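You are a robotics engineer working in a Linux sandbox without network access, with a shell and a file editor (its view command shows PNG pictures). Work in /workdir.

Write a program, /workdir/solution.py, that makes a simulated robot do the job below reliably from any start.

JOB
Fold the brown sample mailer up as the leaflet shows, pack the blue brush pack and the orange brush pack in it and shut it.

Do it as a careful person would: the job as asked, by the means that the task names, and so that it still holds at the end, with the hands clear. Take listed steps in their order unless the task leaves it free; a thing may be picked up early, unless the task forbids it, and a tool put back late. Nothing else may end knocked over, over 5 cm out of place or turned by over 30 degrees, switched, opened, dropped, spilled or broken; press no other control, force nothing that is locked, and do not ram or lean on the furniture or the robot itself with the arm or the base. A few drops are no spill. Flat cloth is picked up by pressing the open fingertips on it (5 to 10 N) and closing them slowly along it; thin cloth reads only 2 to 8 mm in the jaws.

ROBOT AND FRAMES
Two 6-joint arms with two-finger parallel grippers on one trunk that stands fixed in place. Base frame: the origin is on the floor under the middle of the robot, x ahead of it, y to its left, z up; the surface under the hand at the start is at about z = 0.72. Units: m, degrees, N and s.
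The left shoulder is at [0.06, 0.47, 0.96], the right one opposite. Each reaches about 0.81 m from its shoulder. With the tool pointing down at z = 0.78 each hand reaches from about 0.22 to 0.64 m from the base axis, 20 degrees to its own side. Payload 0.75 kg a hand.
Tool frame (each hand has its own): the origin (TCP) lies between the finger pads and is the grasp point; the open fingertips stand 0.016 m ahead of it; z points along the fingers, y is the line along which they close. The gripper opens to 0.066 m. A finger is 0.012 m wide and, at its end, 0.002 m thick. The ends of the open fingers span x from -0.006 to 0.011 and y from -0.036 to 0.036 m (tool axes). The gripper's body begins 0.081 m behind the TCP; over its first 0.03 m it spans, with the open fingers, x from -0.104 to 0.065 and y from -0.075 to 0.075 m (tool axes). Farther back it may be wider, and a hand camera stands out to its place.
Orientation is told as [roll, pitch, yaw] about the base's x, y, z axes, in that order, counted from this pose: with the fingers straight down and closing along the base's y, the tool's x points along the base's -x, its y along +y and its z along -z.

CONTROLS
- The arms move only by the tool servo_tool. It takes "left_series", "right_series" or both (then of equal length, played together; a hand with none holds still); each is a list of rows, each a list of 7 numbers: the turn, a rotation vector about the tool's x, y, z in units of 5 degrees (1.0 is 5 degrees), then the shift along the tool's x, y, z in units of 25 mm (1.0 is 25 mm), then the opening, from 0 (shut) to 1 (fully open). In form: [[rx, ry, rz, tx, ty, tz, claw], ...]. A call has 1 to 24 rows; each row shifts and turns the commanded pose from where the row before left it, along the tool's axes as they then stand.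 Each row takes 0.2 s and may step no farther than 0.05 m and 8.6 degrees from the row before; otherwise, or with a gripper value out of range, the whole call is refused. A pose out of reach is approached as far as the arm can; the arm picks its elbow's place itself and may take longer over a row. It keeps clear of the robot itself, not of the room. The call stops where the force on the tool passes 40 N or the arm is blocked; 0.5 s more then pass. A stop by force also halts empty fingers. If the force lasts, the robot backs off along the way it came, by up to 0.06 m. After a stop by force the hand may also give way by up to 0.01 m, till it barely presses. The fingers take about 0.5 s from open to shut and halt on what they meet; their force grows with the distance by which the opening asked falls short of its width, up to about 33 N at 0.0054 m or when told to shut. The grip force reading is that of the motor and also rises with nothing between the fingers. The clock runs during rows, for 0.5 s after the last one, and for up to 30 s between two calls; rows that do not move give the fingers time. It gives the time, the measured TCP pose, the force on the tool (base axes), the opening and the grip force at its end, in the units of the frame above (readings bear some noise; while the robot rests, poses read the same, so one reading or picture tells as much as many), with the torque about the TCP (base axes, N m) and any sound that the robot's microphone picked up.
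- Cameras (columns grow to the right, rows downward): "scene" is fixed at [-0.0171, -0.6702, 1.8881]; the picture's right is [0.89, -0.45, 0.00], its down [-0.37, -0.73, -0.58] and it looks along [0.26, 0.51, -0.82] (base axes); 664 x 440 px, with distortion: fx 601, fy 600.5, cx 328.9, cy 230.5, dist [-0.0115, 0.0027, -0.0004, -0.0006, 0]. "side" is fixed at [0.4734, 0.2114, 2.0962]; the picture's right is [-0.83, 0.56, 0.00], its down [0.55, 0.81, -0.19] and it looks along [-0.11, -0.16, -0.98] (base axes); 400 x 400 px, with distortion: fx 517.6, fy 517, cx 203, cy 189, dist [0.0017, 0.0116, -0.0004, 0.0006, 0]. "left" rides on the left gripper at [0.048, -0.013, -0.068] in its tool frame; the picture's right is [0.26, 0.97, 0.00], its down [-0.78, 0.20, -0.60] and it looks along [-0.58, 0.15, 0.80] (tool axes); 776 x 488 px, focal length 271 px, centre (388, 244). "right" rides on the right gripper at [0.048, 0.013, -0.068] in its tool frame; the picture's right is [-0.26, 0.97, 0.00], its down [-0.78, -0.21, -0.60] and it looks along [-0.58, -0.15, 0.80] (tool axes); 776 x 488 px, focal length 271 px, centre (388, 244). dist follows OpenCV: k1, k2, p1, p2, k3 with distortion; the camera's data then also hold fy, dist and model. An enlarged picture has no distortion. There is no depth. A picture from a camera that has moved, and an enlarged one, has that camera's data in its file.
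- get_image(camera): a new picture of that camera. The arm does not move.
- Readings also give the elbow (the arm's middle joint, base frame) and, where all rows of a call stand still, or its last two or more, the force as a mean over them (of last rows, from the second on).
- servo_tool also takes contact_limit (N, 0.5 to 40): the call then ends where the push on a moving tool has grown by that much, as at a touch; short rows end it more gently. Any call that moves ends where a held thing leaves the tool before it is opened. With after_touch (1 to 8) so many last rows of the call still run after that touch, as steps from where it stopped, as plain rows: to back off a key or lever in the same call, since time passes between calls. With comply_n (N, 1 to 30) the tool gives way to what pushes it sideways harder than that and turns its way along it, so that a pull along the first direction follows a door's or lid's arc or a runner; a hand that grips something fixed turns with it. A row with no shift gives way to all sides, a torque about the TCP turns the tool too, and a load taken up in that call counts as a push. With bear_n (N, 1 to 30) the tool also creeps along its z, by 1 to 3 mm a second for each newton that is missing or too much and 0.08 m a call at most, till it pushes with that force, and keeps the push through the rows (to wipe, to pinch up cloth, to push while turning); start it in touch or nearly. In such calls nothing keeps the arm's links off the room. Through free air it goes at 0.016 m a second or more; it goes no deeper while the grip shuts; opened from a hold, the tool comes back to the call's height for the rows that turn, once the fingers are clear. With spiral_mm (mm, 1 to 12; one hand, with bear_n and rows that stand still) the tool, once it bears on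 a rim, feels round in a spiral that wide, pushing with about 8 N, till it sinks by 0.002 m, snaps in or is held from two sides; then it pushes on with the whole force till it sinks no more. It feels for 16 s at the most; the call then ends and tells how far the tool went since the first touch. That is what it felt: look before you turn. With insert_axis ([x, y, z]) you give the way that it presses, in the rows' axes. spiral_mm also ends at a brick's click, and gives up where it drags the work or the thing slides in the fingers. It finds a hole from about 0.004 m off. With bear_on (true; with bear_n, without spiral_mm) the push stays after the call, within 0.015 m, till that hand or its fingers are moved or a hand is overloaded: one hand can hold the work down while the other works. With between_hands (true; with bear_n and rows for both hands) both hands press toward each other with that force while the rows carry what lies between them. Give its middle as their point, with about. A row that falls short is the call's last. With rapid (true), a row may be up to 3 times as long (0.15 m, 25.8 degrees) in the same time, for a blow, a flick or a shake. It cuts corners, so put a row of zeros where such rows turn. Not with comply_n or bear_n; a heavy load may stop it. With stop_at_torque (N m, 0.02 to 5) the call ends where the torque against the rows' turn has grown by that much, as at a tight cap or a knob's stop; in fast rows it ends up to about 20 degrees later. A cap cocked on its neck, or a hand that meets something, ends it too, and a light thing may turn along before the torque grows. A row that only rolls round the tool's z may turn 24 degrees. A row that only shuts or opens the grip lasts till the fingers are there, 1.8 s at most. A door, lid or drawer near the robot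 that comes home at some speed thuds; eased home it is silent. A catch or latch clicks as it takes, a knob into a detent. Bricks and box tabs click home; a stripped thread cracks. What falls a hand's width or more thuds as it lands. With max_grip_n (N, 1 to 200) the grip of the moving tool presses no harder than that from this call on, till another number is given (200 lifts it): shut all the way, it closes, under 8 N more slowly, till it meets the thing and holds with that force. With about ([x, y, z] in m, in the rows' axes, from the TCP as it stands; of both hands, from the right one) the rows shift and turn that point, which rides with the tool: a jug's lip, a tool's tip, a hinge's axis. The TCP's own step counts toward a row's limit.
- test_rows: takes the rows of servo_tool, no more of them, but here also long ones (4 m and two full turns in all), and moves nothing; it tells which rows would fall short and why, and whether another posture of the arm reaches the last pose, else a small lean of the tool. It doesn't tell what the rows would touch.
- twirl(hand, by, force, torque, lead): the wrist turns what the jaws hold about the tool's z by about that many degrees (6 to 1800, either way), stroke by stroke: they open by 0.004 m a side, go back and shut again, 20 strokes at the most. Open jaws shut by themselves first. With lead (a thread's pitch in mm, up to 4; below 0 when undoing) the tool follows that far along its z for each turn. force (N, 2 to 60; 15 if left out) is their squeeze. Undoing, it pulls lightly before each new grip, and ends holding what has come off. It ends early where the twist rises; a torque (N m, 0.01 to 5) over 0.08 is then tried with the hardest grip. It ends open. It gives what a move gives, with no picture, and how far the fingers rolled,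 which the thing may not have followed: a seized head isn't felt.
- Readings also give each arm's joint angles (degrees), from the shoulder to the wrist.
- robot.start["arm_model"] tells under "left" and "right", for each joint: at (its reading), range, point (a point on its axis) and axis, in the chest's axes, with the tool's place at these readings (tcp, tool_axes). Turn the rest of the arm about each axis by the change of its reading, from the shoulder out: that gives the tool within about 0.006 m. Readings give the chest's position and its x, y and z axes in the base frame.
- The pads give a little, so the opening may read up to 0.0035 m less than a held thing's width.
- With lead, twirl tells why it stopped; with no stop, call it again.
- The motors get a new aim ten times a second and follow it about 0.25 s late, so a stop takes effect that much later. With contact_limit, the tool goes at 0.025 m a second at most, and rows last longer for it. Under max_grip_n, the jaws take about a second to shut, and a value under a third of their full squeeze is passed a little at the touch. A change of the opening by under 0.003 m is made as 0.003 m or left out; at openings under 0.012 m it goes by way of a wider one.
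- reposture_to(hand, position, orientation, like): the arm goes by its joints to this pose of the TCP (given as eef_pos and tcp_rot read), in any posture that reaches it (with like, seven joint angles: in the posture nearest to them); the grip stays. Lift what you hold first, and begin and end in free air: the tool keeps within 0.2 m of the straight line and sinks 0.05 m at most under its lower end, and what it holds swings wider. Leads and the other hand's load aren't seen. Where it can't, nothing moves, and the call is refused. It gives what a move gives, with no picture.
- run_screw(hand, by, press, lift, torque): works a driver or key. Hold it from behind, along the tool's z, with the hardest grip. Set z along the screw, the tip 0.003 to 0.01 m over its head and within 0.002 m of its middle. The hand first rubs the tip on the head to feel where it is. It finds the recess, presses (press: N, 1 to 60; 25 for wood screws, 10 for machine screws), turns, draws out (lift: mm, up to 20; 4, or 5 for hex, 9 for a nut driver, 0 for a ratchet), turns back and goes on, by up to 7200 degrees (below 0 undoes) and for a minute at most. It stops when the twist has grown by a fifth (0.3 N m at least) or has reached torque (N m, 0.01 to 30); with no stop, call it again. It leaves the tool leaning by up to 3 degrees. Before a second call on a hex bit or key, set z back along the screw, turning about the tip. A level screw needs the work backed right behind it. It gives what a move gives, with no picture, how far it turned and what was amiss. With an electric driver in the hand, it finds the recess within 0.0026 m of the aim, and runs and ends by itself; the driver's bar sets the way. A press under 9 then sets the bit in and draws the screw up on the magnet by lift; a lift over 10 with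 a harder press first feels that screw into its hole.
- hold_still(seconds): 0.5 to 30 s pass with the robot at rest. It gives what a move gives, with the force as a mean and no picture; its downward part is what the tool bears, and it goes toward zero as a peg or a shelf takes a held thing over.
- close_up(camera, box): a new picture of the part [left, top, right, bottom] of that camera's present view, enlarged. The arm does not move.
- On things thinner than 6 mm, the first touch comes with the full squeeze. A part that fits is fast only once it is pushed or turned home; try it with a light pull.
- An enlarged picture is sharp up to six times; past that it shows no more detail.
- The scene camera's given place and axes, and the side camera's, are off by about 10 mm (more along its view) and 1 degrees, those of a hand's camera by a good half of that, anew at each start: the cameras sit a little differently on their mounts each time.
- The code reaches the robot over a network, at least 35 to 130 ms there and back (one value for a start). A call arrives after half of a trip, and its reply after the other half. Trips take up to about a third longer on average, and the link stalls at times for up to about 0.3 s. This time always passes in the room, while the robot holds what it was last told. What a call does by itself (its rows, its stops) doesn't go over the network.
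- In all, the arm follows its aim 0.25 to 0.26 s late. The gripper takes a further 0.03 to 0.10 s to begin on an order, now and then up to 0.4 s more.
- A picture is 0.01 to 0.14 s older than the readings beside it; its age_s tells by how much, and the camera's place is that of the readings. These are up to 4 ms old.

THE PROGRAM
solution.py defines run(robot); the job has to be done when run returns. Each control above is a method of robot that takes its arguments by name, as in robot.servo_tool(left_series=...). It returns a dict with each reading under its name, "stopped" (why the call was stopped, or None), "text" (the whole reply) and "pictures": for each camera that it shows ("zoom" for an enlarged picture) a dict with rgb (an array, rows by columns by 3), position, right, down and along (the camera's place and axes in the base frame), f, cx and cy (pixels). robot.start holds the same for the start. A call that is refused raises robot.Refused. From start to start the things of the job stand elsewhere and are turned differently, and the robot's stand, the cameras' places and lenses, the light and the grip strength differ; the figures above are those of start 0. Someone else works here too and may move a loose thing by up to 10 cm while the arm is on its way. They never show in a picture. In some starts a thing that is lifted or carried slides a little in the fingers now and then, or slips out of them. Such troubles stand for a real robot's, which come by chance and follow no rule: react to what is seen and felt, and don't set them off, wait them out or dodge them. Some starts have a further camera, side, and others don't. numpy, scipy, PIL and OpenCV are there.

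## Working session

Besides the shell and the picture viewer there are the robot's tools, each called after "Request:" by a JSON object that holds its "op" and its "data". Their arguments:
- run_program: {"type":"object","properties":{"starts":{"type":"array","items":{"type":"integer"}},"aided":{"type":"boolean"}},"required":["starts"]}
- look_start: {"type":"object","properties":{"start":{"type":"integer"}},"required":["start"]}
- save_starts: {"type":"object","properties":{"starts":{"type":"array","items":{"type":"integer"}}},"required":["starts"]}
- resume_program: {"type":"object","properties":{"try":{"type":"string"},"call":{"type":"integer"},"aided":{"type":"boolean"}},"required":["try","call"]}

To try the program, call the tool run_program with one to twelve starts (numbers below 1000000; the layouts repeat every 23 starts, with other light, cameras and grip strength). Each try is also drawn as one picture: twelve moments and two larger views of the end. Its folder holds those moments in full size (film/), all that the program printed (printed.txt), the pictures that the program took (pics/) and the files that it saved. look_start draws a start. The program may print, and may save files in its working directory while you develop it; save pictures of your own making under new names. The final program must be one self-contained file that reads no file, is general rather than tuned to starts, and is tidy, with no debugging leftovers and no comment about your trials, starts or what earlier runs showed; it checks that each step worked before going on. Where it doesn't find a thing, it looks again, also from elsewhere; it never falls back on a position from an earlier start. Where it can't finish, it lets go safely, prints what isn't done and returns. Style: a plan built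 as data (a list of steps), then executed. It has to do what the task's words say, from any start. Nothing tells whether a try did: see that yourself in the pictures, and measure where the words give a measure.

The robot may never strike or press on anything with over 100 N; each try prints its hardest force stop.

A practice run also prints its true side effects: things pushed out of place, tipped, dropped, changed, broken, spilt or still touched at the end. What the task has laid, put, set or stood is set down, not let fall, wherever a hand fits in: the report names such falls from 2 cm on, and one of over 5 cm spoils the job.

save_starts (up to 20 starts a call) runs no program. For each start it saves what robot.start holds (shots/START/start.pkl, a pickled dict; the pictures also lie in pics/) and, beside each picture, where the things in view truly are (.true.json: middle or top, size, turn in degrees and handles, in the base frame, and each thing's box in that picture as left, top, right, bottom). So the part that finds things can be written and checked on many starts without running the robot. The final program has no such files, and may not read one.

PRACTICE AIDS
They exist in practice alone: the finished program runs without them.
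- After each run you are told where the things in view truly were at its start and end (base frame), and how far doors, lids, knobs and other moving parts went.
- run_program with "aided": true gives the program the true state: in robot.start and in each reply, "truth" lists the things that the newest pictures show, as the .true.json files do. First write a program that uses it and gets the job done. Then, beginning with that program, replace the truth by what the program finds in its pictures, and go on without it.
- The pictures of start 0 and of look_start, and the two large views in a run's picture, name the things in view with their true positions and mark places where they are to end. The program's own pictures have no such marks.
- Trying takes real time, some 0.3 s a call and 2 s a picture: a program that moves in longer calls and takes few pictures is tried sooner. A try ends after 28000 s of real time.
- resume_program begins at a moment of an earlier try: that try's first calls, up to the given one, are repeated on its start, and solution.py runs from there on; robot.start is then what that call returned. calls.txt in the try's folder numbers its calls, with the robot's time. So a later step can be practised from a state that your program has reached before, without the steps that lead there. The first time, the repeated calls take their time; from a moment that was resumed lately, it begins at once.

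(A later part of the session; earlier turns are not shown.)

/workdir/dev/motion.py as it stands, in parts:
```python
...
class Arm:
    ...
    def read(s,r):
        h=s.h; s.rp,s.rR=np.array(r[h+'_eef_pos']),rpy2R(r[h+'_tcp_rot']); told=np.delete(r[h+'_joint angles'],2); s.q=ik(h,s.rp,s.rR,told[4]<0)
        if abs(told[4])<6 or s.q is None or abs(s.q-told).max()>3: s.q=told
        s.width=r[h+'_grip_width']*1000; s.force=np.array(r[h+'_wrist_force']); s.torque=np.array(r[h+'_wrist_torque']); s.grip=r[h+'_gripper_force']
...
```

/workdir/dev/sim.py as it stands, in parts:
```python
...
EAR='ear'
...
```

```bash
cd /workdir/dev; cat see.py look.py track.py drv.py all.sh
```

```text
from scipy.optimize import least_squares
from scipy.spatial import ConvexHull
from scipy.linalg import block_diag
def block(xs,ys,zs): return np.array([(x,y,z) for x in xs for y in ys for z in zs],float)
def finger_parts(width):
    """convex parts of both fingers (mm, tool frame)"""
    tip=np.vstack([block((-1,10),(0,2),(16,)),block((-9,14),(0,10.6),(-4,)),block((-24,21),(2,27),(-40,))])
    root=np.vstack([block((-24,24),(2,26),(-34,)),block((-26,26),(2,33),(-46,-72))])
    return [(P+[0,width/2,0])*[1,s,1] for P in (tip,root) for s in (1,-1)]
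def arm_parts(a,q=None):
    """convex parts of an arm (m, base frame)"""
    p,R,J=fk(a.h,(a.q if q is None else q)+a.cal[:6],True); y=-13*SIDE[a.h]
    hand=finger_parts(a.width if q is None else 66)+[block((-32,32),(-80,80),(-104,-68)),block((-108,0),(-30,30),(-150,-78)),block((20,72),(y-22,y+22),(-110,-64)),block((-45,45),(-48,48),(-240,-100))]
    cube=block(*[(-0.05,0.05)]*3)
    return [p+P@R.T/1000 for P in hand]+[np.vstack([J[i][0]+cube,J[k][0]+cube]) for i,k in ((1,2),(2,4))]
class View:
    """a picture, the place it was taken from, and its distance map to the outline of the brown board"""
    def __init__(s,pic,R,p):
        s.f,s.centre,s.R,s.p=pic['f'],np.array([pic['cx'],pic['cy']]),R,p; s.rgb=pic['rgb']; s.size=np.array(s.rgb.shape[1::-1])
        s.log=np.log(cv2.GaussianBlur(s.rgb.astype(np.float32),(0,0),0.8)+5); s.blind=np.zeros(s.rgb.shape[:2],np.uint8)
    def pixels(s,P,pose=None):
        R,p=pose or (s.R,s.p); d=(P-p)@R
        return s.centre+s.f*d[...,:2]/np.maximum(d[...,2:],1e-3)
    def fill(s,mask,P,grow=0):
        """paint a convex body"""
        if ((P-s.p)@s.R[:,2]<0.006).any():
            P=(P[:,None,None]+(P[None]-P[:,None])[:,:,None]*np.linspace(0,0.5,12)[:,None]).reshape(-1,3); P=P[(P-s.p)@s.R[:,2]>0.006]
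        if len(P)>2:
            hull=cv2.convexHull(np.round(s.pixels(P)*16).astype(np.int32)); cv2.fillConvexPoly(mask,hull,1,shift=4)
            if grow: cv2.polylines(mask,[hull],True,1,2*grow,shift=4)
    def at(s,image,uv,outside=0):
        return map_coordinates(image,[uv[...,1],uv[...,0]],order=1,cval=outside,output=np.float32)
    def free(s,P):
        uv=s.pixels(P); return (s.at(s.blind,uv,1)==0)&((P-s.p)@s.R[:,2]>0.02)&(uv>4).all(-1)&(uv<s.size-5).all(-1)
    def cast(s):
        """the colour cast, taken from the board on the table"""
        P=block(np.arange(0.2,0.62,0.004),np.arange(-0.15,0.5,0.004),[TABLE]); uv=s.pixels(P[s.free(P)]).astype(int); c=s.log[uv[:,1],uv[:,0]]
        c=c[:,:1]-c[:,1:]; c=c[(c[:,1]>0.33)&(c[:,1]<0.8)]
        if len(c)<200: return None
        counts,bins=np.histogram(c[:,1],np.arange(0.33,0.8,0.02))
        return np.median(c[abs(c[:,1]-bins[counts.argmax()])<0.06],axis=0)-[0.19,0.45]
    def sort_colours(s,cast):
        green,s.warm=np.moveaxis(s.log[...,:1]-s.log[...,1:]-cast.astype(np.float32),-1,0)
        fits=np.minimum.reduce([s.warm-0.22,1.05-s.warm,0.16-abs(green-0.42*s.warm),s.log[...,0]-3.0])
        s.brown=cv2.morphologyEx((fits>0).astype(np.uint8),cv2.MORPH_OPEN,np.ones((3,3)))
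        s.distance=distance_map(np.where(cv2.dilate(s.brown,np.ones((3,3)))>0,fits,-0.2))
def distance_map(level):
    """signed distance (px) from the border of the region where level is positive"""
    inside=cv2.morphologyEx((cv2.resize(level,None,fx=2,fy=2)>0).astype(np.uint8),cv2.MORPH_CLOSE,np.ones((5,5)))
    d=cv2.distanceTransform(1-inside,cv2.DIST_L2,5)-cv2.distanceTransform(inside,cv2.DIST_L2,5)
    return cv2.resize((d-0.5*np.sign(d))/2,None,fx=0.5,fy=0.5,interpolation=cv2.INTER_AREA).clip(-300,300)
def locate(view,mask,shapes,height,centre,reach,yaws,cell=0.004):
    """where flat shapes (mm) match a mask best: x, y, yaw, the share that matches and the share in view"""
    half=int(max(np.abs(P).max() for P in shapes)*1.3/1000/cell)+5; n=half+int(reach/cell); u=np.arange(-n,n+1)*cell
    G=block(centre[0]+u,centre[1]+u,[height]).reshape(len(u),len(u),3); seen=view.free(G).astype(np.float32); vote=(view.at(mask,view.pixels(G))*2-1)*seen; best=(-np.inf,)
    for yaw in yaws:
        shape=np.zeros((2*half+1,)*2,np.uint8)
        for P in shapes: cv2.fillPoly(shape,[np.round((placed(P/1000,(0,0,yaw))[:,::-1]/cell+half)*16).astype(np.int32)],1,shift=4)
        template=(2.*shape-cv2.dilate(shape,np.ones((7,7)))).astype(np.float32); score=cv2.matchTemplate(vote,template,cv2.TM_CCORR)
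        i,k=np.unravel_index(score.argmax(),score.shape)
        if score[i,k]>best[0]: best=score[i,k],np.array([*G[i+half,k+half,:2],yaw]),(seen[i:i+2*half+1,k:k+2*half+1]*abs(template)).sum(),abs(template).sum()
    return best[1],best[0]/max(best[2],1),best[2]/best[3]
def placed(P,pose): return P@ex([0,0,pose[2]])[:2,:2].T+pose[:2]
def turned(pose): return ex([0,0,pose[2]]),np.array([*pose[:2],TABLE])
OUTLINES=[np.array(PANELS[n][3],float) for n in NAMES]
def board_points(pose,angles,panels,P):
    """flat points of panels, in the base frame"""
    Rs,ts=panel_frames(angles); M,c=turned(pose)
    return (np.einsum('nij,nj->ni',Rs[panels],P)+ts[panels])@M.T+c
SOLIDS=[np.array([(*p,z) for p in o[ConvexHull(o).vertices] for z in (-1.35,1.35)])/1000 for o in OUTLINES]
def silhouette(view,pose,angles):
    mask=np.zeros_like(view.blind); Rs,ts=panel_frames(angles); M,c=turned(pose)
    for P,R,t in zip(SOLIDS,Rs,ts): view.fill(mask,(P@R.T+t)@M.T+c)
    return mask
def rim(view,pose,angles):
    """the edge points (panel, flat point) that this view shows against something else than the mailer"""
    where=lambda P:board_points(pose,angles,S_PANEL,P); lift=np.array([0,0,THICK/2]); W=where(S_POINT); uv=view.pixels(W)
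    along=view.pixels(where(S_POINT+S_DIR*0.001))-uv; normal=along[:,::-1]*[1,-1]/(np.linalg.norm(along,axis=1)[:,None]+1e-9)
    side=lambda P:np.sign(((view.pixels(where(P))-uv)*normal).sum(1))[:,None]
    normal=normal*side(S_POINT+S_OUT*0.001); P=S_POINT+lift*side(S_POINT+lift); uv=view.pixels(where(P)); mask=silhouette(view,pose,angles)
    keep=view.free(W)&(view.at(mask,uv+2.5*normal)<0.3)&(view.at(mask,uv+6*normal)<0.3)
    return S_PANEL[keep],P[keep]
def fit_camera(view,pose):
    """move a view's camera till the flat blank's outline fits; gives the fit's weight matrix, or None"""
    found,match,share=locate(view,view.brown,OUTLINES,TABLE,pose[:2],0.08,pose[2]+np.radians(np.arange(-12,13,2)))
    if match<0.6 or share<0.15: return None
    (M,c),(M1,c1)=turned(pose),turned(found); view.R,view.p=M@M1.T@view.R,c+M@M1.T@(view.p-c1)
    for scale in (6,2,0.7):
        P=board_points(pose,{},*rim(view,pose,{})); pivot=P.mean(0) if len(P) else c
        moved=lambda x:(ex(x[:3])@view.R,pivot+ex(x[:3])@(view.p-pivot)+x[3:])
        fit=least_squares(lambda x:np.r_[view.at(view.distance,view.pixels(P,moved(x-1)),50),(x[:3]-1)/0.05,(x[3:]-1)/0.02],np.ones(6),loss='cauchy',f_scale=scale,x_scale=[.01]*3+[.002]*3,diff_step=1e-4,max_nfev=25)
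        view.R,view.p=moved(fit.x-1)
    good=abs(fit.fun[:-6])<1.5; view.dbg='%d/%d %.2f'%(good.sum(),len(good),np.median(abs(fit.fun[:-6])))
    if good.sum()<60 or good.mean()<0.65: return None
    T=np.eye(6); T[3:,:3]=np.cross(np.eye(3),view.p-pivot).T
    spread=T@np.linalg.inv(fit.jac.T@fit.jac)@T.T+np.diag([0.001]*3+[0.0003]*3)**2
    return np.linalg.cholesky(np.linalg.inv(spread)).T

def snap(b,h):
    """a picture from a hand's camera"""
    a=b.arm[h]; reply=b.r.get_image(camera=h); b.upd(reply); view=View(reply['pictures'][h],*a.camera()); view.q=a.q.copy()
    for P in arm_parts(a)[:4]: view.fill(view.blind,P,4 if a.shots else 14)
    for P in arm_parts(b.arm[OTHER[h]]): view.fill(view.blind,P,4)
    if a.cast is None: a.cast=view.cast()
    view.sort_colours(np.array([0.05,0.1]) if a.cast is None else a.cast); b.keep(view,h)
    return view
FINGER_EDGES=np.array([np.add(p,np.subtract(q,p)*u)+[0,33,0] for p,q in (((9.6,0.8,14),(13.5,11,-8)),((8,0,16),(0,0,16)),((-1.8,0,14),(-10.6,0,-8))) for u in np.linspace(0,1,5)])/1000
def solve_arms(b,fingers=()):
    """the joint and camera offsets of both arms, and the blank's places, that explain all shots"""
    def misfit(x):
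        cals,places=dict(zip(HANDS,x[:24].reshape(2,12))),x[24:].reshape(-1,3); out=[((places-b.places)/[0.03,0.03,0.05]).ravel()]
        for h,cal in cals.items():
            R0,p0=ex(cal[6:9])@MOUNT[h][1],MOUNT[h][0]+cal[9:]; out.append(cal/np.repeat([1,3,0.008,0.007],3))
            for i,q,Rc,pc,weight in b.arm[h].shots:
                p,R=fk(h,q+cal[:6]); M,c=turned(places[i]); out.append(weight@np.r_[rv(M.T@R@R0@Rc.T),(p+R@p0-c)@M-pc])
            if h in fingers: view,distance=fingers[h]; out.append(view.at(distance,view.pixels(np.vstack([FINGER_EDGES,FINGER_EDGES*[1,-1,1]]),(R0,p0)))/2)
        return np.concatenate(out)
    scale=np.r_[np.tile(np.repeat([1,1,0.01,0.003],3),2),np.tile([0.003,0.003,0.01],len(b.places))]; x0=np.r_[b.arm['left'].cal,b.arm['right'].cal,np.ravel(b.places)]
    x=x0+scale*(least_squares(lambda u:misfit(x0+scale*(u-1)),np.ones(len(x0)),loss='soft_l1',f_scale=1.5,diff_step=1e-3,max_nfev=20).x-1)
    for h,cal in zip(HANDS,x[:24].reshape(2,12)): a=b.arm[h]; a.cal=cal; a.goal=fk(h,a.qg+cal[:6])
    b.places=list(x[24:].reshape(-1,3)); set_pose(b,b.places[-1])
def add_shot(b,h,view):
    weight=fit_camera(view,pose_of(b)); a=b.arm[h]; print('   shot',h,getattr(view,'dbg',None),weight is not None)
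    if weight is not None:
        T=np.kron(np.eye(2),b.M); a.shots.append((len(b.places)-1,view.q,b.M.T@view.R,(view.p-b.c)@b.M,weight@T)); solve_arms(b)
    return weight is not None
def finger_map(views):
    """distance map to the outline of the open fingers: what stays dark in all pictures"""
    light=np.max([v.log[...,1]-np.percentile(v.log[:150,:,1],60) for v in views],axis=0)
    return views[0],distance_map((-0.3-light).astype(np.float32))
def fkv(h,Q):
    """tool positions and axes, elbows and wrists for rows of joint angles"""
    sg=SIDE[h]; a=np.radians(Q); turn=lambda seq,*v:Rot.from_euler(seq,np.stack(v,1)).as_matrix()
    elbow=[.06,.47*sg,.96]+turn('ZY',-sg*a[:,0],a[:,1])@[.06,0,.3]; F=turn('ZY',-sg*a[:,0],a[:,1]+a[:,2]); wrist=elbow+F[:,:,2]*FORE
    R=F@turn('ZYZ',-sg*a[:,3],a[:,4],-sg*a[:,5]); return wrist+R[:,:,2]*HAND,R,elbow,wrist
def arm_points(b,h,Q,width):
    p,R,elbow,wrist=fkv(h,Q+b.arm[h].cal[:6]); hand=np.vstack([block((4,),(-width/2,width/2),(16,)),hand_points(h,width)]); hand=hand[hand[:,2]>-230]
    links=elbow[:,None]+(wrist-elbow)[:,None]*np.linspace(0,1,6)[:,None]
    return np.concatenate([p[:,None]+hand@R.transpose(0,2,1)/1000,(links[:,:,None]+block(*[(-0.035,0.035)]*3)).reshape(len(Q),-1,3)],1)
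def gaps(b,h,Q,width):
    """how far (mm) an arm at these joint angles keeps from everything around it"""
    P=arm_points(b,h,Q,width); x,y,z=np.moveaxis(P,-1,0); g=b.arm[OTHER[h]]; other=cKDTree(arm_points(b,g.h,g.qg[None],g.claw)[0])
    leaflet=np.maximum.reduce([b.leaflet[0]+0.25*(z-TABLE)-x,abs(y-b.leaflet[1])-0.28,z-1.08]); tray=np.maximum(np.hypot(x-b.tray[0],y-b.tray[1])-0.13,z-TABLE-0.022)
    room=np.minimum.reduce([np.maximum(x-0.16,z-0.835),leaflet,tray,np.maximum(0.53-y,z-0.83)]).min(1)*1000; apart=other.query(P[:,::3],distance_upper_bound=0.1)[0].min(1)*1000-25
    gap,through=clearance((P-b.c)@b.M*1000,b.ang,nearest=0)
    return np.minimum.reduce([room,apart,gap-through])
def travel(b,h,q,width=None,want=22):
    """go by the joints, round whatever is in the way"""
    a=b.arm[h]; width=a.claw if width is None else width; q0=a.qg
    def raised(q):
        p,R=fk(h,q+a.cal[:6]); Q,spare=room_near(b,h,p+[(0,0,0.07),(-0.03,0,0.15),(0,0.1*SIDE[h],0.1)],np.array([R]*3),q)
        return [[]]+[[v] for v in Q[:3][spare[:3]>0]]+[[np.r_[q[0],min(q[1],-5),95,q[3:]]]]
    ways=[np.array([q0,*u,*v,q]) for u in raised(q0) for v in raised(q)]+[np.array([q0,np.r_[HOME[h],q0[3:]],np.r_[HOME[h],q[3:]],q])]
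    length=lambda w:np.abs(np.diff(w,axis=0)*[2,2,2,1,1,1]).max(1).sum(); best=(-np.inf,None); ends=gaps(b,h,np.array([q0,q]),max(width,a.claw))
    for way in sorted(ways,key=length):
        Q=np.vstack([np.linspace(u,v,int(np.abs((v-u)*[3,3,3,1,1,0.7]).max()/7)+2) for u,v in zip(way,way[1:])]); tips=fkv(h,Q)[0]
        need=np.minimum(want,np.min([e-2+150*np.linalg.norm(tips-t,axis=1) for e,t in zip(ends,tips[[0,-1]])],axis=0)); spare=(gaps(b,h,Q,max(width,a.claw))-need).min()
        if spare>best[0]: best=spare,way
        if spare>=0: break
    if best[0]<-5 or len(best[1])>2: print('   travel',h,len(best[1]),'%.0f'%best[0],ends.round())
    for v in best[1][1:]: b.swing(h,v)
    if abs(width-a.claw)>1: b.jaws(h,width)
def viewpoints(b,h,targets,distances,count=500):
    """joint angles from which the hand's camera sees a target above its fingers"""
    rng=np.random.default_rng(0); R=ATTITUDES[rng.integers(len(ATTITUDES),size=8*count)]; a=b.arm[h]
    p=np.array(targets)[rng.integers(len(targets),size=len(R))]-R@unit([-0.22,0,1])*rng.choice(distances,len(R))[:,None]-R@MOUNT[h][0]
    q,spare=room_near(b,h,p,R,a.qg); return q[:len(p)][(spare[:len(p)]>8)&(abs(q[:len(p),4])>15)][:count]
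def gather(b,h,count):
    """take pictures of the flat blank in postures that differ as much as they can, and calibrate the arm from them"""
    a=b.arm[h]; Q=viewpoints(b,h,[b.c+b.M@(x,y*SIDE[h],0) for x,y in ((0,0.03),(0.04,0.1),(-0.03,0.1))],(0.17,0.21,0.26,0.32)); Q=Q[gaps(b,h,Q,66)>(30 if a.shots else 50)]
    p,R=fkv(h,Q)[:2]; apart=lambda q:np.linalg.norm((Q-q)*[3,3,3,1,1.5,0.8],axis=1); tried=[shot[1] for shot in a.shots]; want=len(tried)+count; views=[]
    for _ in range(count+4):
        worth=np.min([apart(q) for q in tried],axis=0)-0.25*apart(a.qg) if a.shots else 600*p[:,2]-300*R[:,2,2]-0.5*apart(a.qg)+sum(np.minimum(apart(q),60) for q in tried)
        tried.append(Q[worth.argmax()]); travel(b,h,tried[-1],66,30); views.append(snap(b,h)); add_shot(b,h,views[-1])
        if len(a.shots)==want: return views
    raise Short('the %s camera does not find the flat mailer'%h)
def scene_view(b):
    reply=b.r.get_image(camera='scene'); b.upd(reply); pic=reply['pictures']['scene']; view=View(pic,np.stack([pic[k] for k in ('right','down','along')],1),np.array(pic['position']))
    for a in b.arm.values():
        for P in arm_parts(a): view.fill(view.blind,P,6)
    cast=view.cast(); view.sort_colours(np.array([0.05,0.1]) if cast is None else cast); b.keep(view,'scene')
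    return view
def visible_edges(view,pose,angles):
    """the cut edges that this view shows against other parts of the mailer"""
    Rs,ts=panel_frames(angles); M,c=turned(pose); W=board_points(pose,angles,S_PANEL,S_POINT)
    return view.free(W)&(S_HINGE<0)&~hidden((W-c)@M,(view.p-c)@M,Rs,ts,S_PANEL,0.004)
def unpack(x): return x[:3]*[0.001,0.001,np.pi/180],dict(zip(HINGES,x[3:]))
def state_of(b): return np.r_[pose_of(b)*[1000,1000,180/np.pi],[b.ang[n] for n in HINGES]]
def blind_view(b,h,pic,R,p,q):
    view=View(pic,R,p); a=b.arm[h]; grow=max(1,round(4*view.f/271))
    for P in arm_parts(a,q)[:4]+arm_parts(b.arm[OTHER[h]]): view.fill(view.blind,P,grow)
    return view
def best_view(b,h,wanted,known,used):
    """the joint angles from which a picture tells most about the mailer's place and the wanted hinges, and what is known then"""
    a=b.arm[h]; x=state_of(b); pose,angles=unpack(x); points=lambda x:board_points(*unpack(x),S_PANEL,S_POINT); W=points(x)
    moves=np.stack([points(x+d)-W for d in np.eye(len(x))*0.1],1)/0.1; ahead=board_points(pose,angles,S_PANEL,S_POINT+S_DIR*0.001)
    targets=[b.c+UPWARD*0.03]+[W[S_PANEL==NAMES.index(n)].mean(0) for n in wanted]
    Q=viewpoints(b,h,targets,(0.16,0.2,0.25,0.3),400); Q=Q[(gaps(b,h,Q,66)>28)&np.all([np.abs(Q-q).max(1)>18 for q in [np.full(6,999)]+used],axis=0)][:140]; care=np.array([1,1,2]+[0.3*(n in wanted) for n in HINGES])**2; options=[]
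    small=dict(rgb=np.zeros((163,259,3),np.uint8),f=271/3,cx=388/3,cy=244/3)
    for q in Q:
        view=blind_view(b,h,small,*a.camera(q),q); uv=view.pixels(W); along=view.pixels(ahead)-uv; size=np.linalg.norm(along,axis=1)[:,None]+1e-9; normal=along[:,::-1]*[1,-1]/size
        mask=silhouette(view,pose,angles); outer=np.minimum(view.at(mask,uv+2.5*normal),view.at(mask,uv-2.5*normal))<0.3
        weight=visible_edges(view,pose,angles)*np.where(outer,1,0.3)*np.sqrt(np.minimum(size[:,0]/0.4,1))
        turns=np.stack([np.cross(d,W-view.p)*0.003 for d in np.eye(3)]+[W*0+d*0.0007 for d in np.eye(3)],1)
        J=((view.pixels(W[:,None]+0.1*np.concatenate([moves,turns],1))-uv[:,None])*normal[:,None]).sum(-1)*10*weight[:,None]
        info=J.T@J+block_diag(known,np.eye(6)); spread=np.linalg.inv(info)[:-6,:-6]
        options.append((np.sqrt(care@np.diag(spread))+0.0012*np.abs((q-a.qg)*[2,2,2,1,1,1]).max(),q,spread))
    if not options: raise Short('the %s camera finds no viewpoint'%h)
    _,q,spread=min(options,key=lambda o:o[0])
    return q,np.linalg.inv(spread)
def look(b,h,*wanted,views=2):
    b.look()
    if OFFLINE and not globals().get('VIEWS'): return
    known=np.diag([1/10,1/10,1/5]+[1/20 if n in wanted else 1/4 for n in HINGES])**2
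    used=[]
    for _ in range(views):
        q,known=best_view(b,h,wanted,known,used); used.append(q); travel(b,h,q,66); b.wanted=wanted
        if OFFLINE: print('   view',q.round(),np.sqrt(np.diag(np.linalg.inv(known)))[[0,1,2]+[3+HINGES.index(n) for n in wanted]].round(1))
        else: snap(b,h)
    b.look()
import sys,os,traceback
import sim
for _f in ('lib0','kin','model','motion','plan','see','look','track','steps'): exec(compile(open(f'/workdir/dev/{_f}.py').read(),_f,'exec'))
OFFLINE=True
if os.environ.get('X'): exec(compile(open('/workdir/dev/'+os.environ['X']+'.py').read(),'x','exec'))
n,a,z=map(int,sys.argv[1:4]); kw=eval('dict(%s)'%(sys.argv[4] if len(sys.argv)>4 else ''))
r=sim.Robot(n,**kw); b=Rig(r); os.makedirs('/tmp/ck',exist_ok=True)
if a:
    st,d=pickle.load(open(f'/tmp/ck/{n}_{a}.pkl','rb')); r.restore(st); b.__dict__.update(d)
try:
    for i in range(a,min(z,len(STEPS))):
        print('==',i,STEPS[i][0].__name__,*STEPS[i][1:],'t=%.0f calls=%d'%(r.d.time,r.calls)); STEPS[i][0](b,*STEPS[i][1:])
        pickle.dump((r.state(),{k:v for k,v in b.__dict__.items() if k!='r'}),open(f'/tmp/ck/{n}_{i+1}.pkl','wb'))
except Exception: print(traceback.format_exc(limit=-4)); b.note('fail',*HANDS,az=200)
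if r.frames: r.frames=r.frames[-16:]; r.sheet()
#!/bin/bash
# all.sh from to "grep pattern" kw layouts...
a=$1; z=$2; pat=$3; kw=$4; shift 4; mkdir -p /tmp/out
printf '%s\n' "$@" | OMP_NUM_THREADS=1 xargs -P${P:-2} -I{} sh -c "python3 drv.py {} $a $z '$kw' > /tmp/out/{}.txt 2>&1"
for n in "$@"; do
 if grep -qE '^fail' /tmp/out/$n.txt; then echo "$n: $(grep '^==' /tmp/out/$n.txt | tail -1 | cut -d' ' -f2-5) $(grep -E '^(Short|Runt|.*Error)' /tmp/out/$n.txt | tail -1 | cut -c1-90) $(grep -oE 'File "steps", line [0-9]+' /tmp/out/$n.txt | tail -1| cut -d' ' -f4)"; fi
 grep -E "^($pat)" /tmp/out/$n.txt | sed "s/^/$n: /;s/F\[[^]]*\]//" | cut -c1-${W:-130}; done; echo finished
```

```bash
cd /workdir/dev; cat sim.py
```

```text
"""My own rough model of the cell, built from measurements; used to check motions before trying them."""
import sys,time,copy,mujoco
for _f in ('lib0','kin','model'): exec(open(f'/workdir/dev/{_f}.py').read())
from scipy.spatial import ConvexHull
LAY=json.load(open('/workdir/dev/lay.json'))
SIM_KP=np.array([2.7,4.8,4.5,1.5,2.8,0.5]); SIM_SAG=np.array([0,0.2,0.13,0.3,0.3,0]); SIM_PLAY=np.array([0.19,0.45,0.1,0.22,0.27,0.22]); SIM_PL=np.array([0,0.1,0.1,0,0,0])
LONG={'front':'front wall','back':'back wall','lid':'lid','tuck':'tuck flap'}
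for n,s in (('L','left'),('R','right')):
    for k,v in dict(fear='front ear',bear='back ear',wing='lid wing',outer='outer wall',top='wall top',inner='inner wall').items(): LONG[k+n]=s+' '+v
HLEN=dict(front=180,back=180,lid=164,tuck=157,fear=58,bear=58,wing=91,outer=106,top=97,inner=97)
EAR='ear'
def V(a): return ' '.join('%.6f'%x for x in np.ravel(a))
def build(lay,mu_t,mu_f,mu_c):
    mesh=[]; 
    def panel(n):
        par,h,ax,o=PANELS[n]; o=np.array(o,float)
        if n.startswith('inner'): o=np.array([p for p in o if abs(p[1])<226]); o[:,1]=np.clip(o[:,1],-224.2,224.2)
        o=o[ConvexHull(o).vertices]; area=ConvexHull(o).volume*1e-6
        v=np.array([(*p,z) for p in o for z in (-1.35,1.35)])/1000; mesh.append(f'<mesh name="{n}" vertex="{V(v)}"/>')
        g=f'<geom name="{n}" type="mesh" mesh="{n}" mass="{area*0.7}" friction="{mu_c}" rgba=".7 .5 .3 1"/>'
        if n=='front':
            g=''
            for k,o in enumerate(([(-51.5,90),(-113.9,90),(-113.9,11.5),(-105,7),(-51.5,7)],[(-51.5,-90),(-113.9,-90),(-113.9,-11.5),(-105,-7),(-51.5,-7)],[(-51.5,7),(-104.5,7),(-104.5,-7),(-51.5,-7)])):
                v=np.array([(*p,z) for p in o for z in (-1.35,1.35)])/1000; mesh.append(f'<mesh name="front{k}" vertex="{V(v)}"/>'); g+=f'<geom name="front{k}" type="mesh" mesh="front{k}" mass="{ConvexHull(o).volume*0.7e-6}" friction="{mu_c}" rgba=".7 .5 .3 1"/>'
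        if n=='floor': g=''.join(f'<geom name="floor{i}" type="box" pos="{x} {y} 0" size="{a} {b} .00135" mass="{4*a*b*0.7}" friction="{mu_c}" rgba=".7 .5 .3 1"/>' for i,(x,y,a,b) in enumerate([(0,0,.0109,.0848),(.0312,0,.0203,.0933),(-.0312,0,.0203,.0933),(0,.0915,.0109,.0018),(0,-.0915,.0109,.0018)]))
        if n.startswith('inner'): g+=f'<geom name="tab{n[-1]}" type="box" pos="0 {np.sign(o[0,1])*.2245} 0" size=".009 .0025 .0012" mass="1e-4" friction="{mu_c}" rgba=".7 .3 .3 1"/>'
        kids=''.join(panel(m) for m in NAMES if PANELS[m][0]==n)
        if par is None:
            x,y,a=lay['m']; return f'<body name="floor" pos="{x} {y} .72135" euler="0 0 {a}"><freejoint name="floor"/>{g}{kids}</body>'
        k=0.16*(HLEN[n.rstrip('LR')]/106)**0.5
        return f'<body name="{n}"><joint name="{n}" pos="{h[0]/1000} {h[1]/1000} 0" axis="{ax[0]} {ax[1]} 0" stiffness="{k}" damping="{k*0.03}" armature="4e-5" range="{-0.15 if n in ("lid","tuck") else -1.0} {2.8 if n[1:4]==EAR else 2.46}" solreflimit=".005 1" solimplimit=".99 .999 .001"/>{g}{kids}</body>'
    blank=panel('floor')
    for sg,nm in ((1,'p'),(-1,'m')):
        v=[(x,sg*y,z) for z,xs,ys in ((16,(-1,9),(0,2)),(-4,(-9,16),(0,10.6))) for x in xs for y in ys]; mesh.append(f'<mesh name="tip{nm}" vertex="{V(np.array(v)/1000)}"/>')
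        v=[(x,sg*y,z) for z,xs,ys in ((-4,(-9,16),(1,10.6)),(-40,(-24,30),(4.4,26)),(-50,(-28,34),(5,26)),(-70,(-28,34),(6.7,26))) for x in xs for y in ys]; mesh.append(f'<mesh name="fin{nm}" vertex="{V(np.array(v)/1000)}"/>')
    arms=''; act=''; eq=''; exc=''
    for h,sg in (('left',1),('right',-1)):
        J=lambda i,ax:f'<joint name="{h}{i}" axis="{ax}" armature="{0.25 if i<3 else 0.04}" solreffriction=".004 1" solimpfriction=".999 .9999 .001" frictionloss="0.1"/>'
        C=f'contype="{2 if sg>0 else 4}" conaffinity="{5 if sg>0 else 3}" friction="{mu_f}" rgba="{".3 .3 .5 1" if sg>0 else ".3 .5 .3 1"}" density="300" priority="1" solref=".004 1" solimp=".99 .998 .001"'
        fing=''.join(f'<body name="{h}f{nm}" gravcomp="1"><joint name="{h}f{nm}" type="slide" axis="0 {s} 0" range="0 .033" armature="0.5" damping="1"/><geom name="{h}.tip{nm}" type="mesh" mesh="tip{nm}" {C}/><geom name="{h}.fin{nm}" type="mesh" mesh="fin{nm}" {C}/></body>' for s,nm in ((1,'p'),(-1,'m')))
        arms+=f'''<body name="{h}0" pos=".06 {.47*sg} .96" gravcomp="1">{J(0,f"0 0 {-sg}")}<inertial pos="0 0 0" mass=".5" diaginertia=".01 .01 .01"/>
<body gravcomp="1">{J(1,"0 1 0")}<geom name="{h}.upper" type="box" pos="0 0 .15" size=".02 .04 .15" {C}/><body pos=".06 0 .3" gravcomp="1">{J(2,"0 1 0")}<geom name="{h}.fore" type="box" pos="0 0 .1" size=".025 .04 .1" {C}/>
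<body pos="0 0 .3" gravcomp="1">{J(3,f"0 0 {-sg}")}<geom name="{h}.fore2" type="box" pos="0 0 -.04" size=".025 .04 .06" {C}/><body gravcomp="1">{J(4,"0 1 0")}<geom name="{h}.wrist" type="box" pos="0 0 .035" size=".03 .04 .04" {C}/>
<body name="{h}" pos="0 0 {HAND}" gravcomp="1">{J(5,f"0 0 {-sg}")}<geom name="{h}.rail" type="box" pos="0 0 -.085" size=".03 .076 .015" {C}/><geom name="{h}.motor" type="box" pos="0 0 -.115" size=".03 .035 .015" {C}/>
<geom name="{h}.cam" type="box" pos=".048 {-sg*0.013} -.0835" size=".018 .014 .012" {C}/><geom name="{h}.mount" type="box" pos="-.067 0 -.108" size=".037 .024 .027" {C}/>{fing}</body></body></body></body></body></body>'''
        for i in range(6): act+=f'<position name="{h}{i}" joint="{h}{i}" kp="{SIM_KP[i]*57.3}" kv="{SIM_KP[i]*57.3*0.08}"/>'
        act+=f'<position name="{h}g" joint="{h}fp" kp="24000" kv="300" forcerange="-66 66"/>'
        eq+=f'<joint joint1="{h}fp" joint2="{h}fm" solref=".004 1" solimp=".99 .999 .001"/>'; exc+=f'<exclude body1="{h}fp" body2="{h}fm"/>'
    P=S_POINT[:,:2]@ex([0,0,lay['m'][2]])[:2,:2].T+lay['m'][:2]; lo,hi=P[:,0].min()-0.012,P[:,0].max()+0.025
    x,y,a=lay['tray']
    things=f'<body name="tray" pos="{x} {y} .722" euler="0 0 {np.radians(a)}"><freejoint/><geom name="tray" type="box" size=".085 .095 .002" mass=".12" rgba=".15 .15 .15 1"/>'
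    things+=''.join(f'<geom name="tray.{i}" type="box" pos="{p}" size="{s}" mass=".005" rgba=".15 .15 .15 1"/>' for i,(p,s) in enumerate((('.083 0 .004','.002 .095 .002'),('-.083 0 .004','.002 .095 .002'),('0 .093 .004','.085 .002 .002'),('0 -.093 .004','.085 .002 .002'))))+'</body>'
    for (x,y,a),n,c in zip(lay['packs'],('blue','orange'),('.2 .3 .8 1','.9 .4 .1 1')): things+=f'<body name="{n}" pos="{x} {y} .733" euler="0 0 {np.radians(a)}"><freejoint/><geom name="{n}" type="box" size=".0675 .019 .009" mass=".03" rgba="{c}"/></body>'
    return f'''<mujoco><compiler angle="radian" autolimits="true"/><option timestep="0.002" integrator="implicitfast" cone="elliptic" impratio="10" iterations="30" noslip_iterations="3" tolerance="1e-7"><flag multiccd="enable"/></option>
<default><geom solref=".006 1" solimp=".95 .99 .001" friction="{mu_c}"/></default><asset>{"".join(mesh)}</asset><worldbody>
<geom name="table" type="plane" pos="{lo+.4} .1 .72" size=".4 .8 .002" friction="{mu_t}" rgba=".75 .75 .75 1"/><geom name="platform" type="box" pos="0.04 0 .70" size=".12 .6 .133" rgba=".4 .4 .4 1"/>
<geom name="leaflet" type="box" pos="{hi+.047} .15 .865" euler="0 .3 0" size=".002 .25 .15" rgba="1 1 .9 1"/>{blank}{things}{arms}</worldbody><actuator>{act}</actuator><equality>{eq}</equality><contact>{exc}</contact></mujoco>'''
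class Robot:
    class Refused(Exception): pass
    def __init__(s,n,err=0,seed=0,mu_t=0.5,mu_f=0.5,mu_c=0.5):
        s.m=m=mujoco.MjModel.from_xml_string(build(LAY[n],mu_t,mu_f,mu_c)); s.d=d=mujoco.MjData(m); rng=np.random.default_rng(seed)
        s.hq=np.array([m.joint(k).qposadr[0] for k in HINGES]); s.set=np.zeros(len(HINGES)); s.latched=set(); s.worked=np.zeros(len(HINGES)); s.hj=np.array([m.joint(k).id for k in HINGES]); s.k0=m.jnt_stiffness[s.hj].copy()
        s.qi={h:np.array([m.joint(h+str(i)).qposadr[0] for i in range(6)]) for h in ('left','right')}; s.vi={h:np.array([m.joint(h+str(i)).dofadr[0] for i in range(6)]) for h in s.qi}
        s.ai={h:m.actuator(h+'0').id for h in s.qi}; s.bias={h:rng.normal(0,1,6)*err*np.array([.08,.08,.08,.2,.2,.4]) for h in s.qi}
        s.cmd={'left':(np.array([.33,.12,1.04]),R0),'right':(np.array([.39,-.25,1.04]),R0)}; s.aim={}; s.now={}; s.claw={}; s.jaw={}; s.hits={}; s.label=''; s.calls=0; s.frames=[]
        for h in s.qi:
            s.aim[h]=ik(h,*s.cmd[h]); s.now[h]=s.aim[h].copy(); d.qpos[s.qi[h]]=np.radians(s.aim[h]+s.bias[h]); s.claw[h]=1; s.jaw[h]=0.033
            for k in 'pm': d.qpos[m.joint(h+'f'+k).qposadr[0]]=0.033
        s.gname=[m.geom(i).name.replace('front0','front').replace('front1','front').replace('front2','front').rstrip('01234') for i in range(m.ngeom)]; s.maxgrip={h:200 for h in s.qi}
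        s.wait(0.5); d.time=0; s.start=s.reply(None)
    def state(s): return copy.deepcopy(({k:v for k,v in s.__dict__.items() if k not in('m','d','frames','start','gname')},s.d.qpos.copy(),s.d.qvel.copy(),s.d.time))
    def restore(s,st): st[0].pop('gname',0); s.__dict__.update(copy.deepcopy(st[0])); s.d.qpos[:]=st[1]; s.d.qvel[:]=st[2]; s.d.time=st[3]; s.wait(0.1); s.start=s.reply(None)
    def wait(s,T):
        m,d=s.m,s.d
        for _ in range(int(round(T/0.1))):
            ff={}
            for h in s.qi:
                g=gravity(h,s.now[h]); ff[h]=SIM_SAG*g+np.array([0,0.15,-0.1,0,0,0])+s.bias[h]; m.dof_frictionloss[s.vi[h]]=SIM_KP*(SIM_PLAY+SIM_PL*abs(g))
                F=min(45,s.maxgrip[h]); m.actuator_forcerange[s.ai[h]+6]=(-F,66)
            for k in range(5):
                for h in s.qi:
                    s.now[h]+=(s.aim[h]-s.now[h])*0.16; d.ctrl[s.ai[h]:s.ai[h]+6]=np.radians(s.now[h]+ff[h])
                    v=0.0013 if s.maxgrip[h]>100 else 0.0006
                    s.jaw[h]+=np.clip((s.claw[h]*0.033 if s.claw[h]>0.001 else -0.003)-s.jaw[h],-v,v); d.ctrl[s.ai[h]+6]=s.jaw[h]
                th=np.degrees(d.qpos[s.hq]); e=th-s.set
                up=0.53*th-4; dn=th+np.maximum(8,0.3*s.set+8)
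                s.set=np.where(e>0,np.maximum(s.set,up),np.minimum(s.set,dn)); s.set+=np.where(e>0,np.maximum(0.6*th-s.set,0),0)*0.02/2
                s.worked=np.maximum(s.worked,th); m.jnt_stiffness[s.hj]=s.k0*(0.5+1.25*np.exp(-s.worked/30))
                for n in 'LR':
                    i=[HINGES.index(k+n) for k in ('outer','top','inner')]
                    if n not in s.latched and th[i[0]]>84 and th[i].sum()>268 and th[i[1:]].sum()>176 and th[i[1]]>76: s.latched.add(n); s.sound='click'
                    if n in s.latched: s.set[i]=(92,92,92)
                m.qpos_spring[s.hq]=np.radians(s.set); mujoco.mj_step(m,d,10)
            s.scan()
    def scan(s):
        f=np.zeros(6); s.F={h:np.zeros(3) for h in s.qi}; tot={}
        for i,(a,b) in enumerate(s.d.contact.geom):
            A,B=s.gname[a],s.gname[b]; arm=[x.split('.')[0] in s.qi for x in (A,B)]
            if not any(arm) and not any(x.startswith(('tray','leaflet','platform')) for x in (A,B)): continue
            mujoco.mj_contactForce(s.m,s.d,i,f); F=s.d.contact.frame[i].reshape(3,3).T@f[:3]
            if arm[0]: s.F[A.split('.')[0]]-=F
            if arm[1]: s.F[B.split('.')[0]]+=F
            if not any(arm) and {A.split('.')[0],B.split('.')[0]}<={'tray','table','blue','orange'}: continue
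            k=tuple(x for x in ((A,B) if arm[0] else (B,A))); tot[k]=tot.get(k,0)+f[0]
        for k,v in tot.items(): s.hits[k]=max(s.hits.get(k,0),v)
        s.touch=tot
    def report(s):
        t=' '.join('%s>%s:%.0f'%(a.replace('left','L').replace('right','R'),b,v) for (a,b),v in s.hits.items() if v>0.15); s.hits={}; return t
    def truth(s):
        d=s.d; out=[]
        for n,nm,off in (('floor','brown sample mailer',-90),('blue','blue brush pack',0),('orange','orange brush pack',0),('tray','black sample tray',0)):
            b=d.body(n); R=b.xmat.reshape(3,3); out.append(dict(name=nm,centre=b.xpos.tolist(),yaw=np.degrees(np.arctan2(R[1,0],R[0,0]))+off,tilt=np.degrees(np.arccos(min(1,R[2,2])))))
        return out+[dict(name='brown sample mailer '+LONG[n],now=a) for n,a in zip(HINGES,np.degrees(d.qpos[s.hq]))]
    def reply(s,stop):
        r=dict(stopped=stop,text='stopped: '+stop if stop else '',clock=s.d.time,truth=s.truth(),pictures={}); r['text']+=s.__dict__.pop('sound',''); s.calls+=1
        if not r['text']: r['text']='clock'
        for h in s.qi:
            q=np.degrees(s.d.qpos[s.qi[h]])-s.bias[h]; p,R=fk(h,q)
            r.update({h+'_eef_pos':p.tolist(),h+'_tcp_rot':R2rpy(R).tolist(),h+'_wrist_force':s.F[h].tolist(),h+'_wrist_torque':[0,0,0],h+'_grip_width':max(0,2*s.d.qpos[s.m.joint(h+'fp').qposadr[0]]),h+'_gripper_force':max(0,-s.d.actuator_force[s.ai[h]+6]/2),h+'_joint angles':[*q[:2],0,*q[2:]]})
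        return r
    def solve(s,h,p,R,like=None):
        Q=[ik(h,p,R,f) for f in (False,True)]; near=s.aim[h] if like is None else np.delete(like,2)
        if Q[0] is None: raise RuntimeError(h+' out of reach')
        q=min(Q,key=lambda q:np.abs(q-near).sum())
        if abs(q[4])<0.05: q[5]+=q[3]-near[3]; q[3]=near[3]
        if (q<[-175,-104,2,-175,-105,-175]).any() or (q>[175,70,178,175,126,175]).any(): raise RuntimeError(f'{h} joint limit {q.round()}')
        B=p+np.array([(x,y,-70) for x in (-30,30) for y in (-76,76)]+[(66,0,-72),(-104,0,-110)])@R.T/1000
        if np.maximum(B[:,0]-0.174,B[:,2]-0.85).min()<0: raise RuntimeError(f'{h} meets the body')
        return q
    def servo_tool(s,left_series=None,right_series=None,max_grip_n=None,**kw):
        ser={h:v for h,v in (('left',left_series),('right',right_series)) if v}; n=len(next(iter(ser.values()))); assert n<=24 and not kw,kw
        for h in ser:
            if max_grip_n: s.maxgrip[h]=max_grip_n
        for i in range(n):
            to={}; T=2; dc=False
            for h,v in ser.items():
                r=np.array(v[i]); p,R=s.cmd[h]
                if np.linalg.norm(r[:3])*5>8.6 or np.linalg.norm(r[3:6])>2 or not 0<=r[6]<=1: raise s.Refused(f'row {r}')
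                s.cmd[h]=(p+R@r[3:6]*0.025,R@ex(np.radians(r[:3]*5))); to[h]=(s.aim[h],s.solve(h,*s.cmd[h])); T=max(T,int(np.ceil(abs(to[h][1]-to[h][0]).max()/9)))
                if abs(to[h][1]-to[h][0]).max()>60: raise RuntimeError(f'{h} joint jump {to[h]}')
                if not r[:6].any() and abs(r[6]-s.claw[h])>0.05: T=max(T,12 if s.maxgrip[h]<100 else 6)
                s.claw[h]=r[6]
            for k in range(T):
                for h,(a,b) in to.items(): s.aim[h]=a+(b-a)*(k+1)/T
                s.wait(0.1)
                big=max(np.linalg.norm(s.F[h]) for h in ser)>40; over=big and getattr(s,'big',False); s.big=big
                if over:
                    for h in ser: s.aim[h]=np.degrees(s.d.qpos[s.qi[h]])-s.bias[h]; s.cmd[h]=fk(h,s.aim[h])
                    s.wait(0.5); return s.reply('force')
        s.wait(0.5); return s.reply(None)
    def reposture_to(s,hand,position,orientation,like=None):
        s.cmd[hand]=(np.array(position),rpy2R(orientation)); a,b=s.aim[hand],s.solve(hand,*s.cmd[hand],like); T=int(abs(b-a).max()/6)+3
        for k in range(T): s.aim[hand]=a+(b-a)*(k+1)/T; s.wait(0.1)
        s.wait(0.5); return s.reply(None)
    def hold_still(s,seconds): s.wait(seconds); return s.reply(None)
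    def faces(s):
        m,d=s.m,s.d; out=[]
        for i in range(m.ngeom):
            if m.geom_type[i]==7: k=m.geom_dataid[i]; v=m.mesh_vert[m.mesh_vertadr[k]:m.mesh_vertadr[k]+m.mesh_vertnum[k]]
            else: v=np.array([(x,y,z) for x in(-1,1) for y in(-1,1) for z in(-1,1)])*m.geom_size[i]-[0,0,.002*(m.geom_type[i]==0)]
            out.append((s.gname[i],v@d.geom_xmat[i].reshape(3,3).T+d.geom_xpos[i],m.geom_rgba[i,:3]))
        return out
    def view(s,tag,az=200,el=35,half=0.2,at=(0,0,60),size=380):
        R=s.d.body('floor').xmat.reshape(3,3); M=ex([0,0,np.arctan2(R[1,0],R[0,0])]); c=s.d.body('floor').xpos+M@np.array(at)/1000
        az,el=np.radians([az,el]); e=M@np.array([np.cos(az)*np.cos(el),np.sin(az)*np.cos(el),np.sin(el)]); u=M@np.array([-np.sin(az),np.cos(az),0]); w=np.cross(e,u)
        im=np.full((size,size,3),255,np.uint8); zb=np.full((size,size),-9.); Y,X=np.mgrid[:size,:size]; k=size/2/half
        for n,v,col in s.faces():
            if n in('platform','leaflet') and el<1 or n.endswith('upper'): continue
            q=np.stack([(v-c)@u*k+size/2,-(v-c)@w*k+size/2,(v-c)@e],1); H=ConvexHull(v)
            for eq in np.unique(H.equations.round(5),axis=0):
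                if eq[:3]@e<=0.01: continue
                p=q[abs(v@eq[:3]+eq[3])<3e-5]
                if len(p)<3: continue
                poly=cv2.convexHull(np.round(p[:,:2]*16).astype(np.int32)); mk=np.zeros((size,size),np.uint8); cv2.fillConvexPoly(mk,poly,1,shift=4); cv2.polylines(mk,[poly],True,2,1,shift=4)
                nu,nw,ne=eq[:3]@u,eq[:3]@w,eq[:3]@e; i=np.nonzero(mk); z=np.clip(p[0,2]-((X[i]-p[0,0])*nu-(Y[i]-p[0,1])*nw)/k/ne,p[:,2].min(),p[:,2].max()); ok=z>zb[i]; j=(i[0][ok],i[1][ok])
                zb[j]=z[ok]; im[j]=np.clip(col*255*(0.8+0.4*eq[:3]@unit([-.4,.3,.85])),0,255)*np.where(mk[j]==2,0.6,1)[:,None]
        cv2.putText(im,tag,(3,14),0,0.45,(200,0,0),1); s.frames.append(im)
    def sheet(s,cols=4):
        f=s.frames+[s.frames[0]*0]*(-len(s.frames)%cols)
        Image.fromarray(np.vstack([np.hstack(f[i:i+cols]) for i in range(0,len(f),cols)])).save('/workdir/pics/m.png')
if __name__=='__main__':
    r=Robot(12); t=time.time(); r.wait(5); print(time.time()-t,r.d.ncon,r.report()); r.view('a',half=.4); r.view('b',az=180,el=89,half=.4); r.sheet(2)
```

```bash
cd /workdir/dev; cp steps.py steps_old3.py; python3 - <<'E'
s=open('sim.py').read()
s=s.replace("{2.8 if n[1:4]==EAR else 2.46}","{2.46 if n in ('front','back') else 2.9}")
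s=s.replace("up=0.53*th-4; dn=th+np.maximum(8,0.3*s.set+8)","up=0.52*th-4.5; dn=th+np.maximum(8,0.3*s.set+8)")
s=s.replace("np.maximum(0.6*th-s.set,0),0)*0.02/2","np.maximum(0.585*th-3-s.set,0),0)*0.02/1.3")
s=s.replace("m.jnt_stiffness[s.hj]=s.k0*(0.5+1.25*np.exp(-s.worked/30))","m.jnt_stiffness[s.hj]=s.k0*(0.5+1.25*np.exp(-s.worked/30)); m.dof_frictionloss[m.jnt_dofadr[s.hj]]=s.k0*0.5*0.06")
s=s.replace("th[i].sum()>268 and th[i[1:]].sum()>176 and th[i[1]]>76","th[i].sum()>266 and th[i[1:]].sum()>174 and th[i[1]]>76")
s=s.replace("""armature="4e-5" range""","""armature="4e-5" frictionloss="0.005" solreffriction=".004 1" solimpfriction=".99 .999 .001" range""")
s=s.replace("s.sound='click'","s.sound='heard: click'")
open('sim.py','w').write(s)
E
cut -c1-170 ../runs/055_start12/log.txt | grep -v "travel\|steer"; cut -c1-120 ../runs/046_start12/log.txt | grep "^==\|^end"; ls /tmp/ck | tr '\n' ' ' | cut -c1-600
```

```text
  ! taken
  ! taken
== 9 ear left back 491.4 230 real 0
start l[ 80 158  48] F[-2  0  2] w0  |m [0 0] 1 t0 
ear in l[31 54 23] F[-3  2  3] w0 back=72 fearL=95 bearL=152 |m [0 0] 1 t0 
ear done l[ 15 140 110] F[ 1 -1 -2] w0 fearL=83 bearL=90 |m [0 0] 1 t0 
== 10 ear left front 530.4 243 real 121
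start l[-81 158  48] F[-2  1  2] w0  |m [0 1] 1 t0 
ear in l[-29  54  28] F[ 4 -1 -2] w0 fearL=157 |m [0 1] 1 t0 
ear done l[-13 140 111] F[ 1  0 -2] w0 fearL=93 |m [0 1] 1 t0 
== 11 raise_wall left 568.3 255 real 236
before l[-25 218  35] F[-2  1  1] w66 front=87 |m [ 4 -1] 1 t18 
in l[-24 185  34] F[-2  0  2] w66  |m [ 4 -1] 1 t18 
up l[  5  73 120] F[-1  1 -1] w66 outerL=89 topL=4 innerL=3 |m [ 3 -6] -0 t0 
raised l[  7 222 173] F[ 0 -1 -3] w66 outerL=46 topL=1 innerL=1 |m [ 2 -6] -0 t0 
== 12 lean left 108 (1,) 596.2 267 real 321
pushed l[ 29  67 159] F[ 4 -1  0] w0 front=88 back=93 lid=9 |m [-2  1] 1 t1 
   decay 0:83.5/1.4 3:83.5/1.4
== 13 roll_wall left 625.5 279 real 402
before l[  2 241  44] F[-2  0  2] w32 front=87 back=83 lid=1 |m [0 0] 1 t0 
    roll4 l[  7 132  81] F[-2  1  1] w42 front=86.9 back=83.3 fearL=93.1 bearL=89.8 outerL=74.5 topL=1.6 innerL=1.3 g0 
    roll5 l[ 5 95 79] F[-1  1  2] w45 front=86.9 back=83.3 fearL=93.1 bearL=90.8 outerL=90.5 topL=8.2 innerL=6.5 g0 
    roll6 l[ 9 82 74] F[ 2  4 -1] w48 front=86.9 back=83.2 fearL=93.8 bearL=91.4 outerL=90.5 topL=29.4 innerL=12.1 g0 
    roll8 l[13 74 61] F[-2  4  0] w46 front=86.9 back=83.2 fearL=94.2 bearL=91.5 outerL=90.5 topL=70.1 innerL=11.5 g1 
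    roll10 l[14 74 44] F[-3  7  5] w40 front=86.9 back=83.5 fearL=94.1 bearL=91.3 outerL=90.5 topL=90.3 innerL=31.3 g2 
    roll13 l[14 81 22] F[-1  3  4] w27 front=86.9 back=83.8 fearL=93.4 bearL=91.2 outerL=90.5 topL=90.8 innerL=69.6 g2 
    roll14 l[12 84 21] F[1 1 1] w20 front=87.0 back=83.5 fearL=91.6 bearL=90.0 outerL=89.6 topL=79.8 innerL=88.0 g3 
  ! stopped in row 3 (left hand): the held thing left the tool; the commanded pose is now the measured one
    roll15 l[12 88 22] F[ 2  0 -1] w14 front=86.8 back=83.2 fearL=89.7 bearL=89.7 outerL=89.7 topL=70.0 innerL=105.5 g2 
    roll16 l[13 90 22] F[ 2 -1  0] w9 front=86.8 back=83.2 fearL=89.9 bearL=89.9 outerL=90.3 topL=67.3 innerL=112.7 g19 
    eased l[13 89 23] F[ 1 -2  1] w12 front=86.5 back=83.1 fearL=89.5 bearL=89.5 outerL=89.8 topL=69.6 innerL=107.8 g1 
== 14 wring left 654.7 295 real 495
  ! heard: click
    wring8 l[13 92 25] F[-1  5  4] w13 front=86.5 back=83.1 fearL=90.0 bearL=90.0 outerL=90.4 topL=80.1 innerL=100.2 g19 
    wring14 l[14 94 25] F[-1  7  6] w18 front=86.6 back=83.3 fearL=90.0 bearL=90.1 outerL=90.4 topL=81.5 innerL=98.8 g20 
    wring20 l[14 96 25] F[-3  8  7] w23 front=86.7 back=83.4 fearL=90.0 bearL=90.0 outerL=90.4 topL=82.4 innerL=98.0 g20 
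    eased l[13 97 22] F[0 3 3] w25 front=87.2 back=87.9 fearL=90.0 bearL=90.0 outerL=90.4 topL=81.6 innerL=98.7 g8 
    open l[12 95 22] F[0 1 2] w36 front=87.2 back=88.0 fearL=89.4 bearL=89.4 outerL=89.6 topL=80.8 innerL=98.4 g0 
== 15 off_wall left 666.5 302 real 532
side done l[ -3  84 121] F[ 1  0 -2] w26 front=88 back=88 fearL=89 outerL=90 topL=80 innerL=99 |m [-1  3] 1 t1 
end 686.4 311 real 592
== 0 survey 0.0 0 real 0
== 1 front_wall 57.5 35 real 90
== 2 back_wall 163.0 92 real 258
== 3 to_place3 286.9 148 real 495
== 4 ear right back 307.1 160 real 532
== 5 ear right front 345.4 175 real 625
== 6 swap right 380.9 188 real 710
== 7 ear left back 405.7 202 real 755
== 8 ear left front 448.0 216 real 858
== 9 side left 491.3 230 real 957
end 553.1 258 real 1117
0_1.pkl 0_2.pkl 0_3.pkl 0_4.pkl 0_5.pkl 0_6.pkl 0_7.pkl 10_1.pkl 10_2.pkl 10_3.pkl 10_4.pkl 10_5.pkl 10_6.pkl 10_7.pkl 11_1.pkl 11_10.pkl 11_11.pkl 11_2.pkl 11_3.pkl 11_4.pkl 11_5.pkl 11_6.pkl 11_7.pkl 11_8.pkl 11_9.pkl 12_1.pkl 12_10.pkl 12_11.pkl 12_12.pkl 12_13.pkl 12_14.pkl 12_15.pkl 12_16.pkl 12_2.pkl 12_3.pkl 12_4.pkl 12_5.pkl 12_6.pkl 12_7.pkl 12_8.pkl 12_9.pkl 13_1.pkl 13_2.pkl 13_3.pkl 13_4.pkl 13_5.pkl 13_6.pkl 13_7.pkl 14_1.pkl 14_2.pkl 14_3.pkl 14_4.pkl 14_5.pkl 14_6.pkl 14_7.pkl 15_1.pkl 15_2.pkl 15_3.pkl 15_4.pkl 15_5.pkl 15_6.pkl 15_7.pkl 16_1.pkl 16_2.pkl 16_3.pkl 16_4.pkl 16_5
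```

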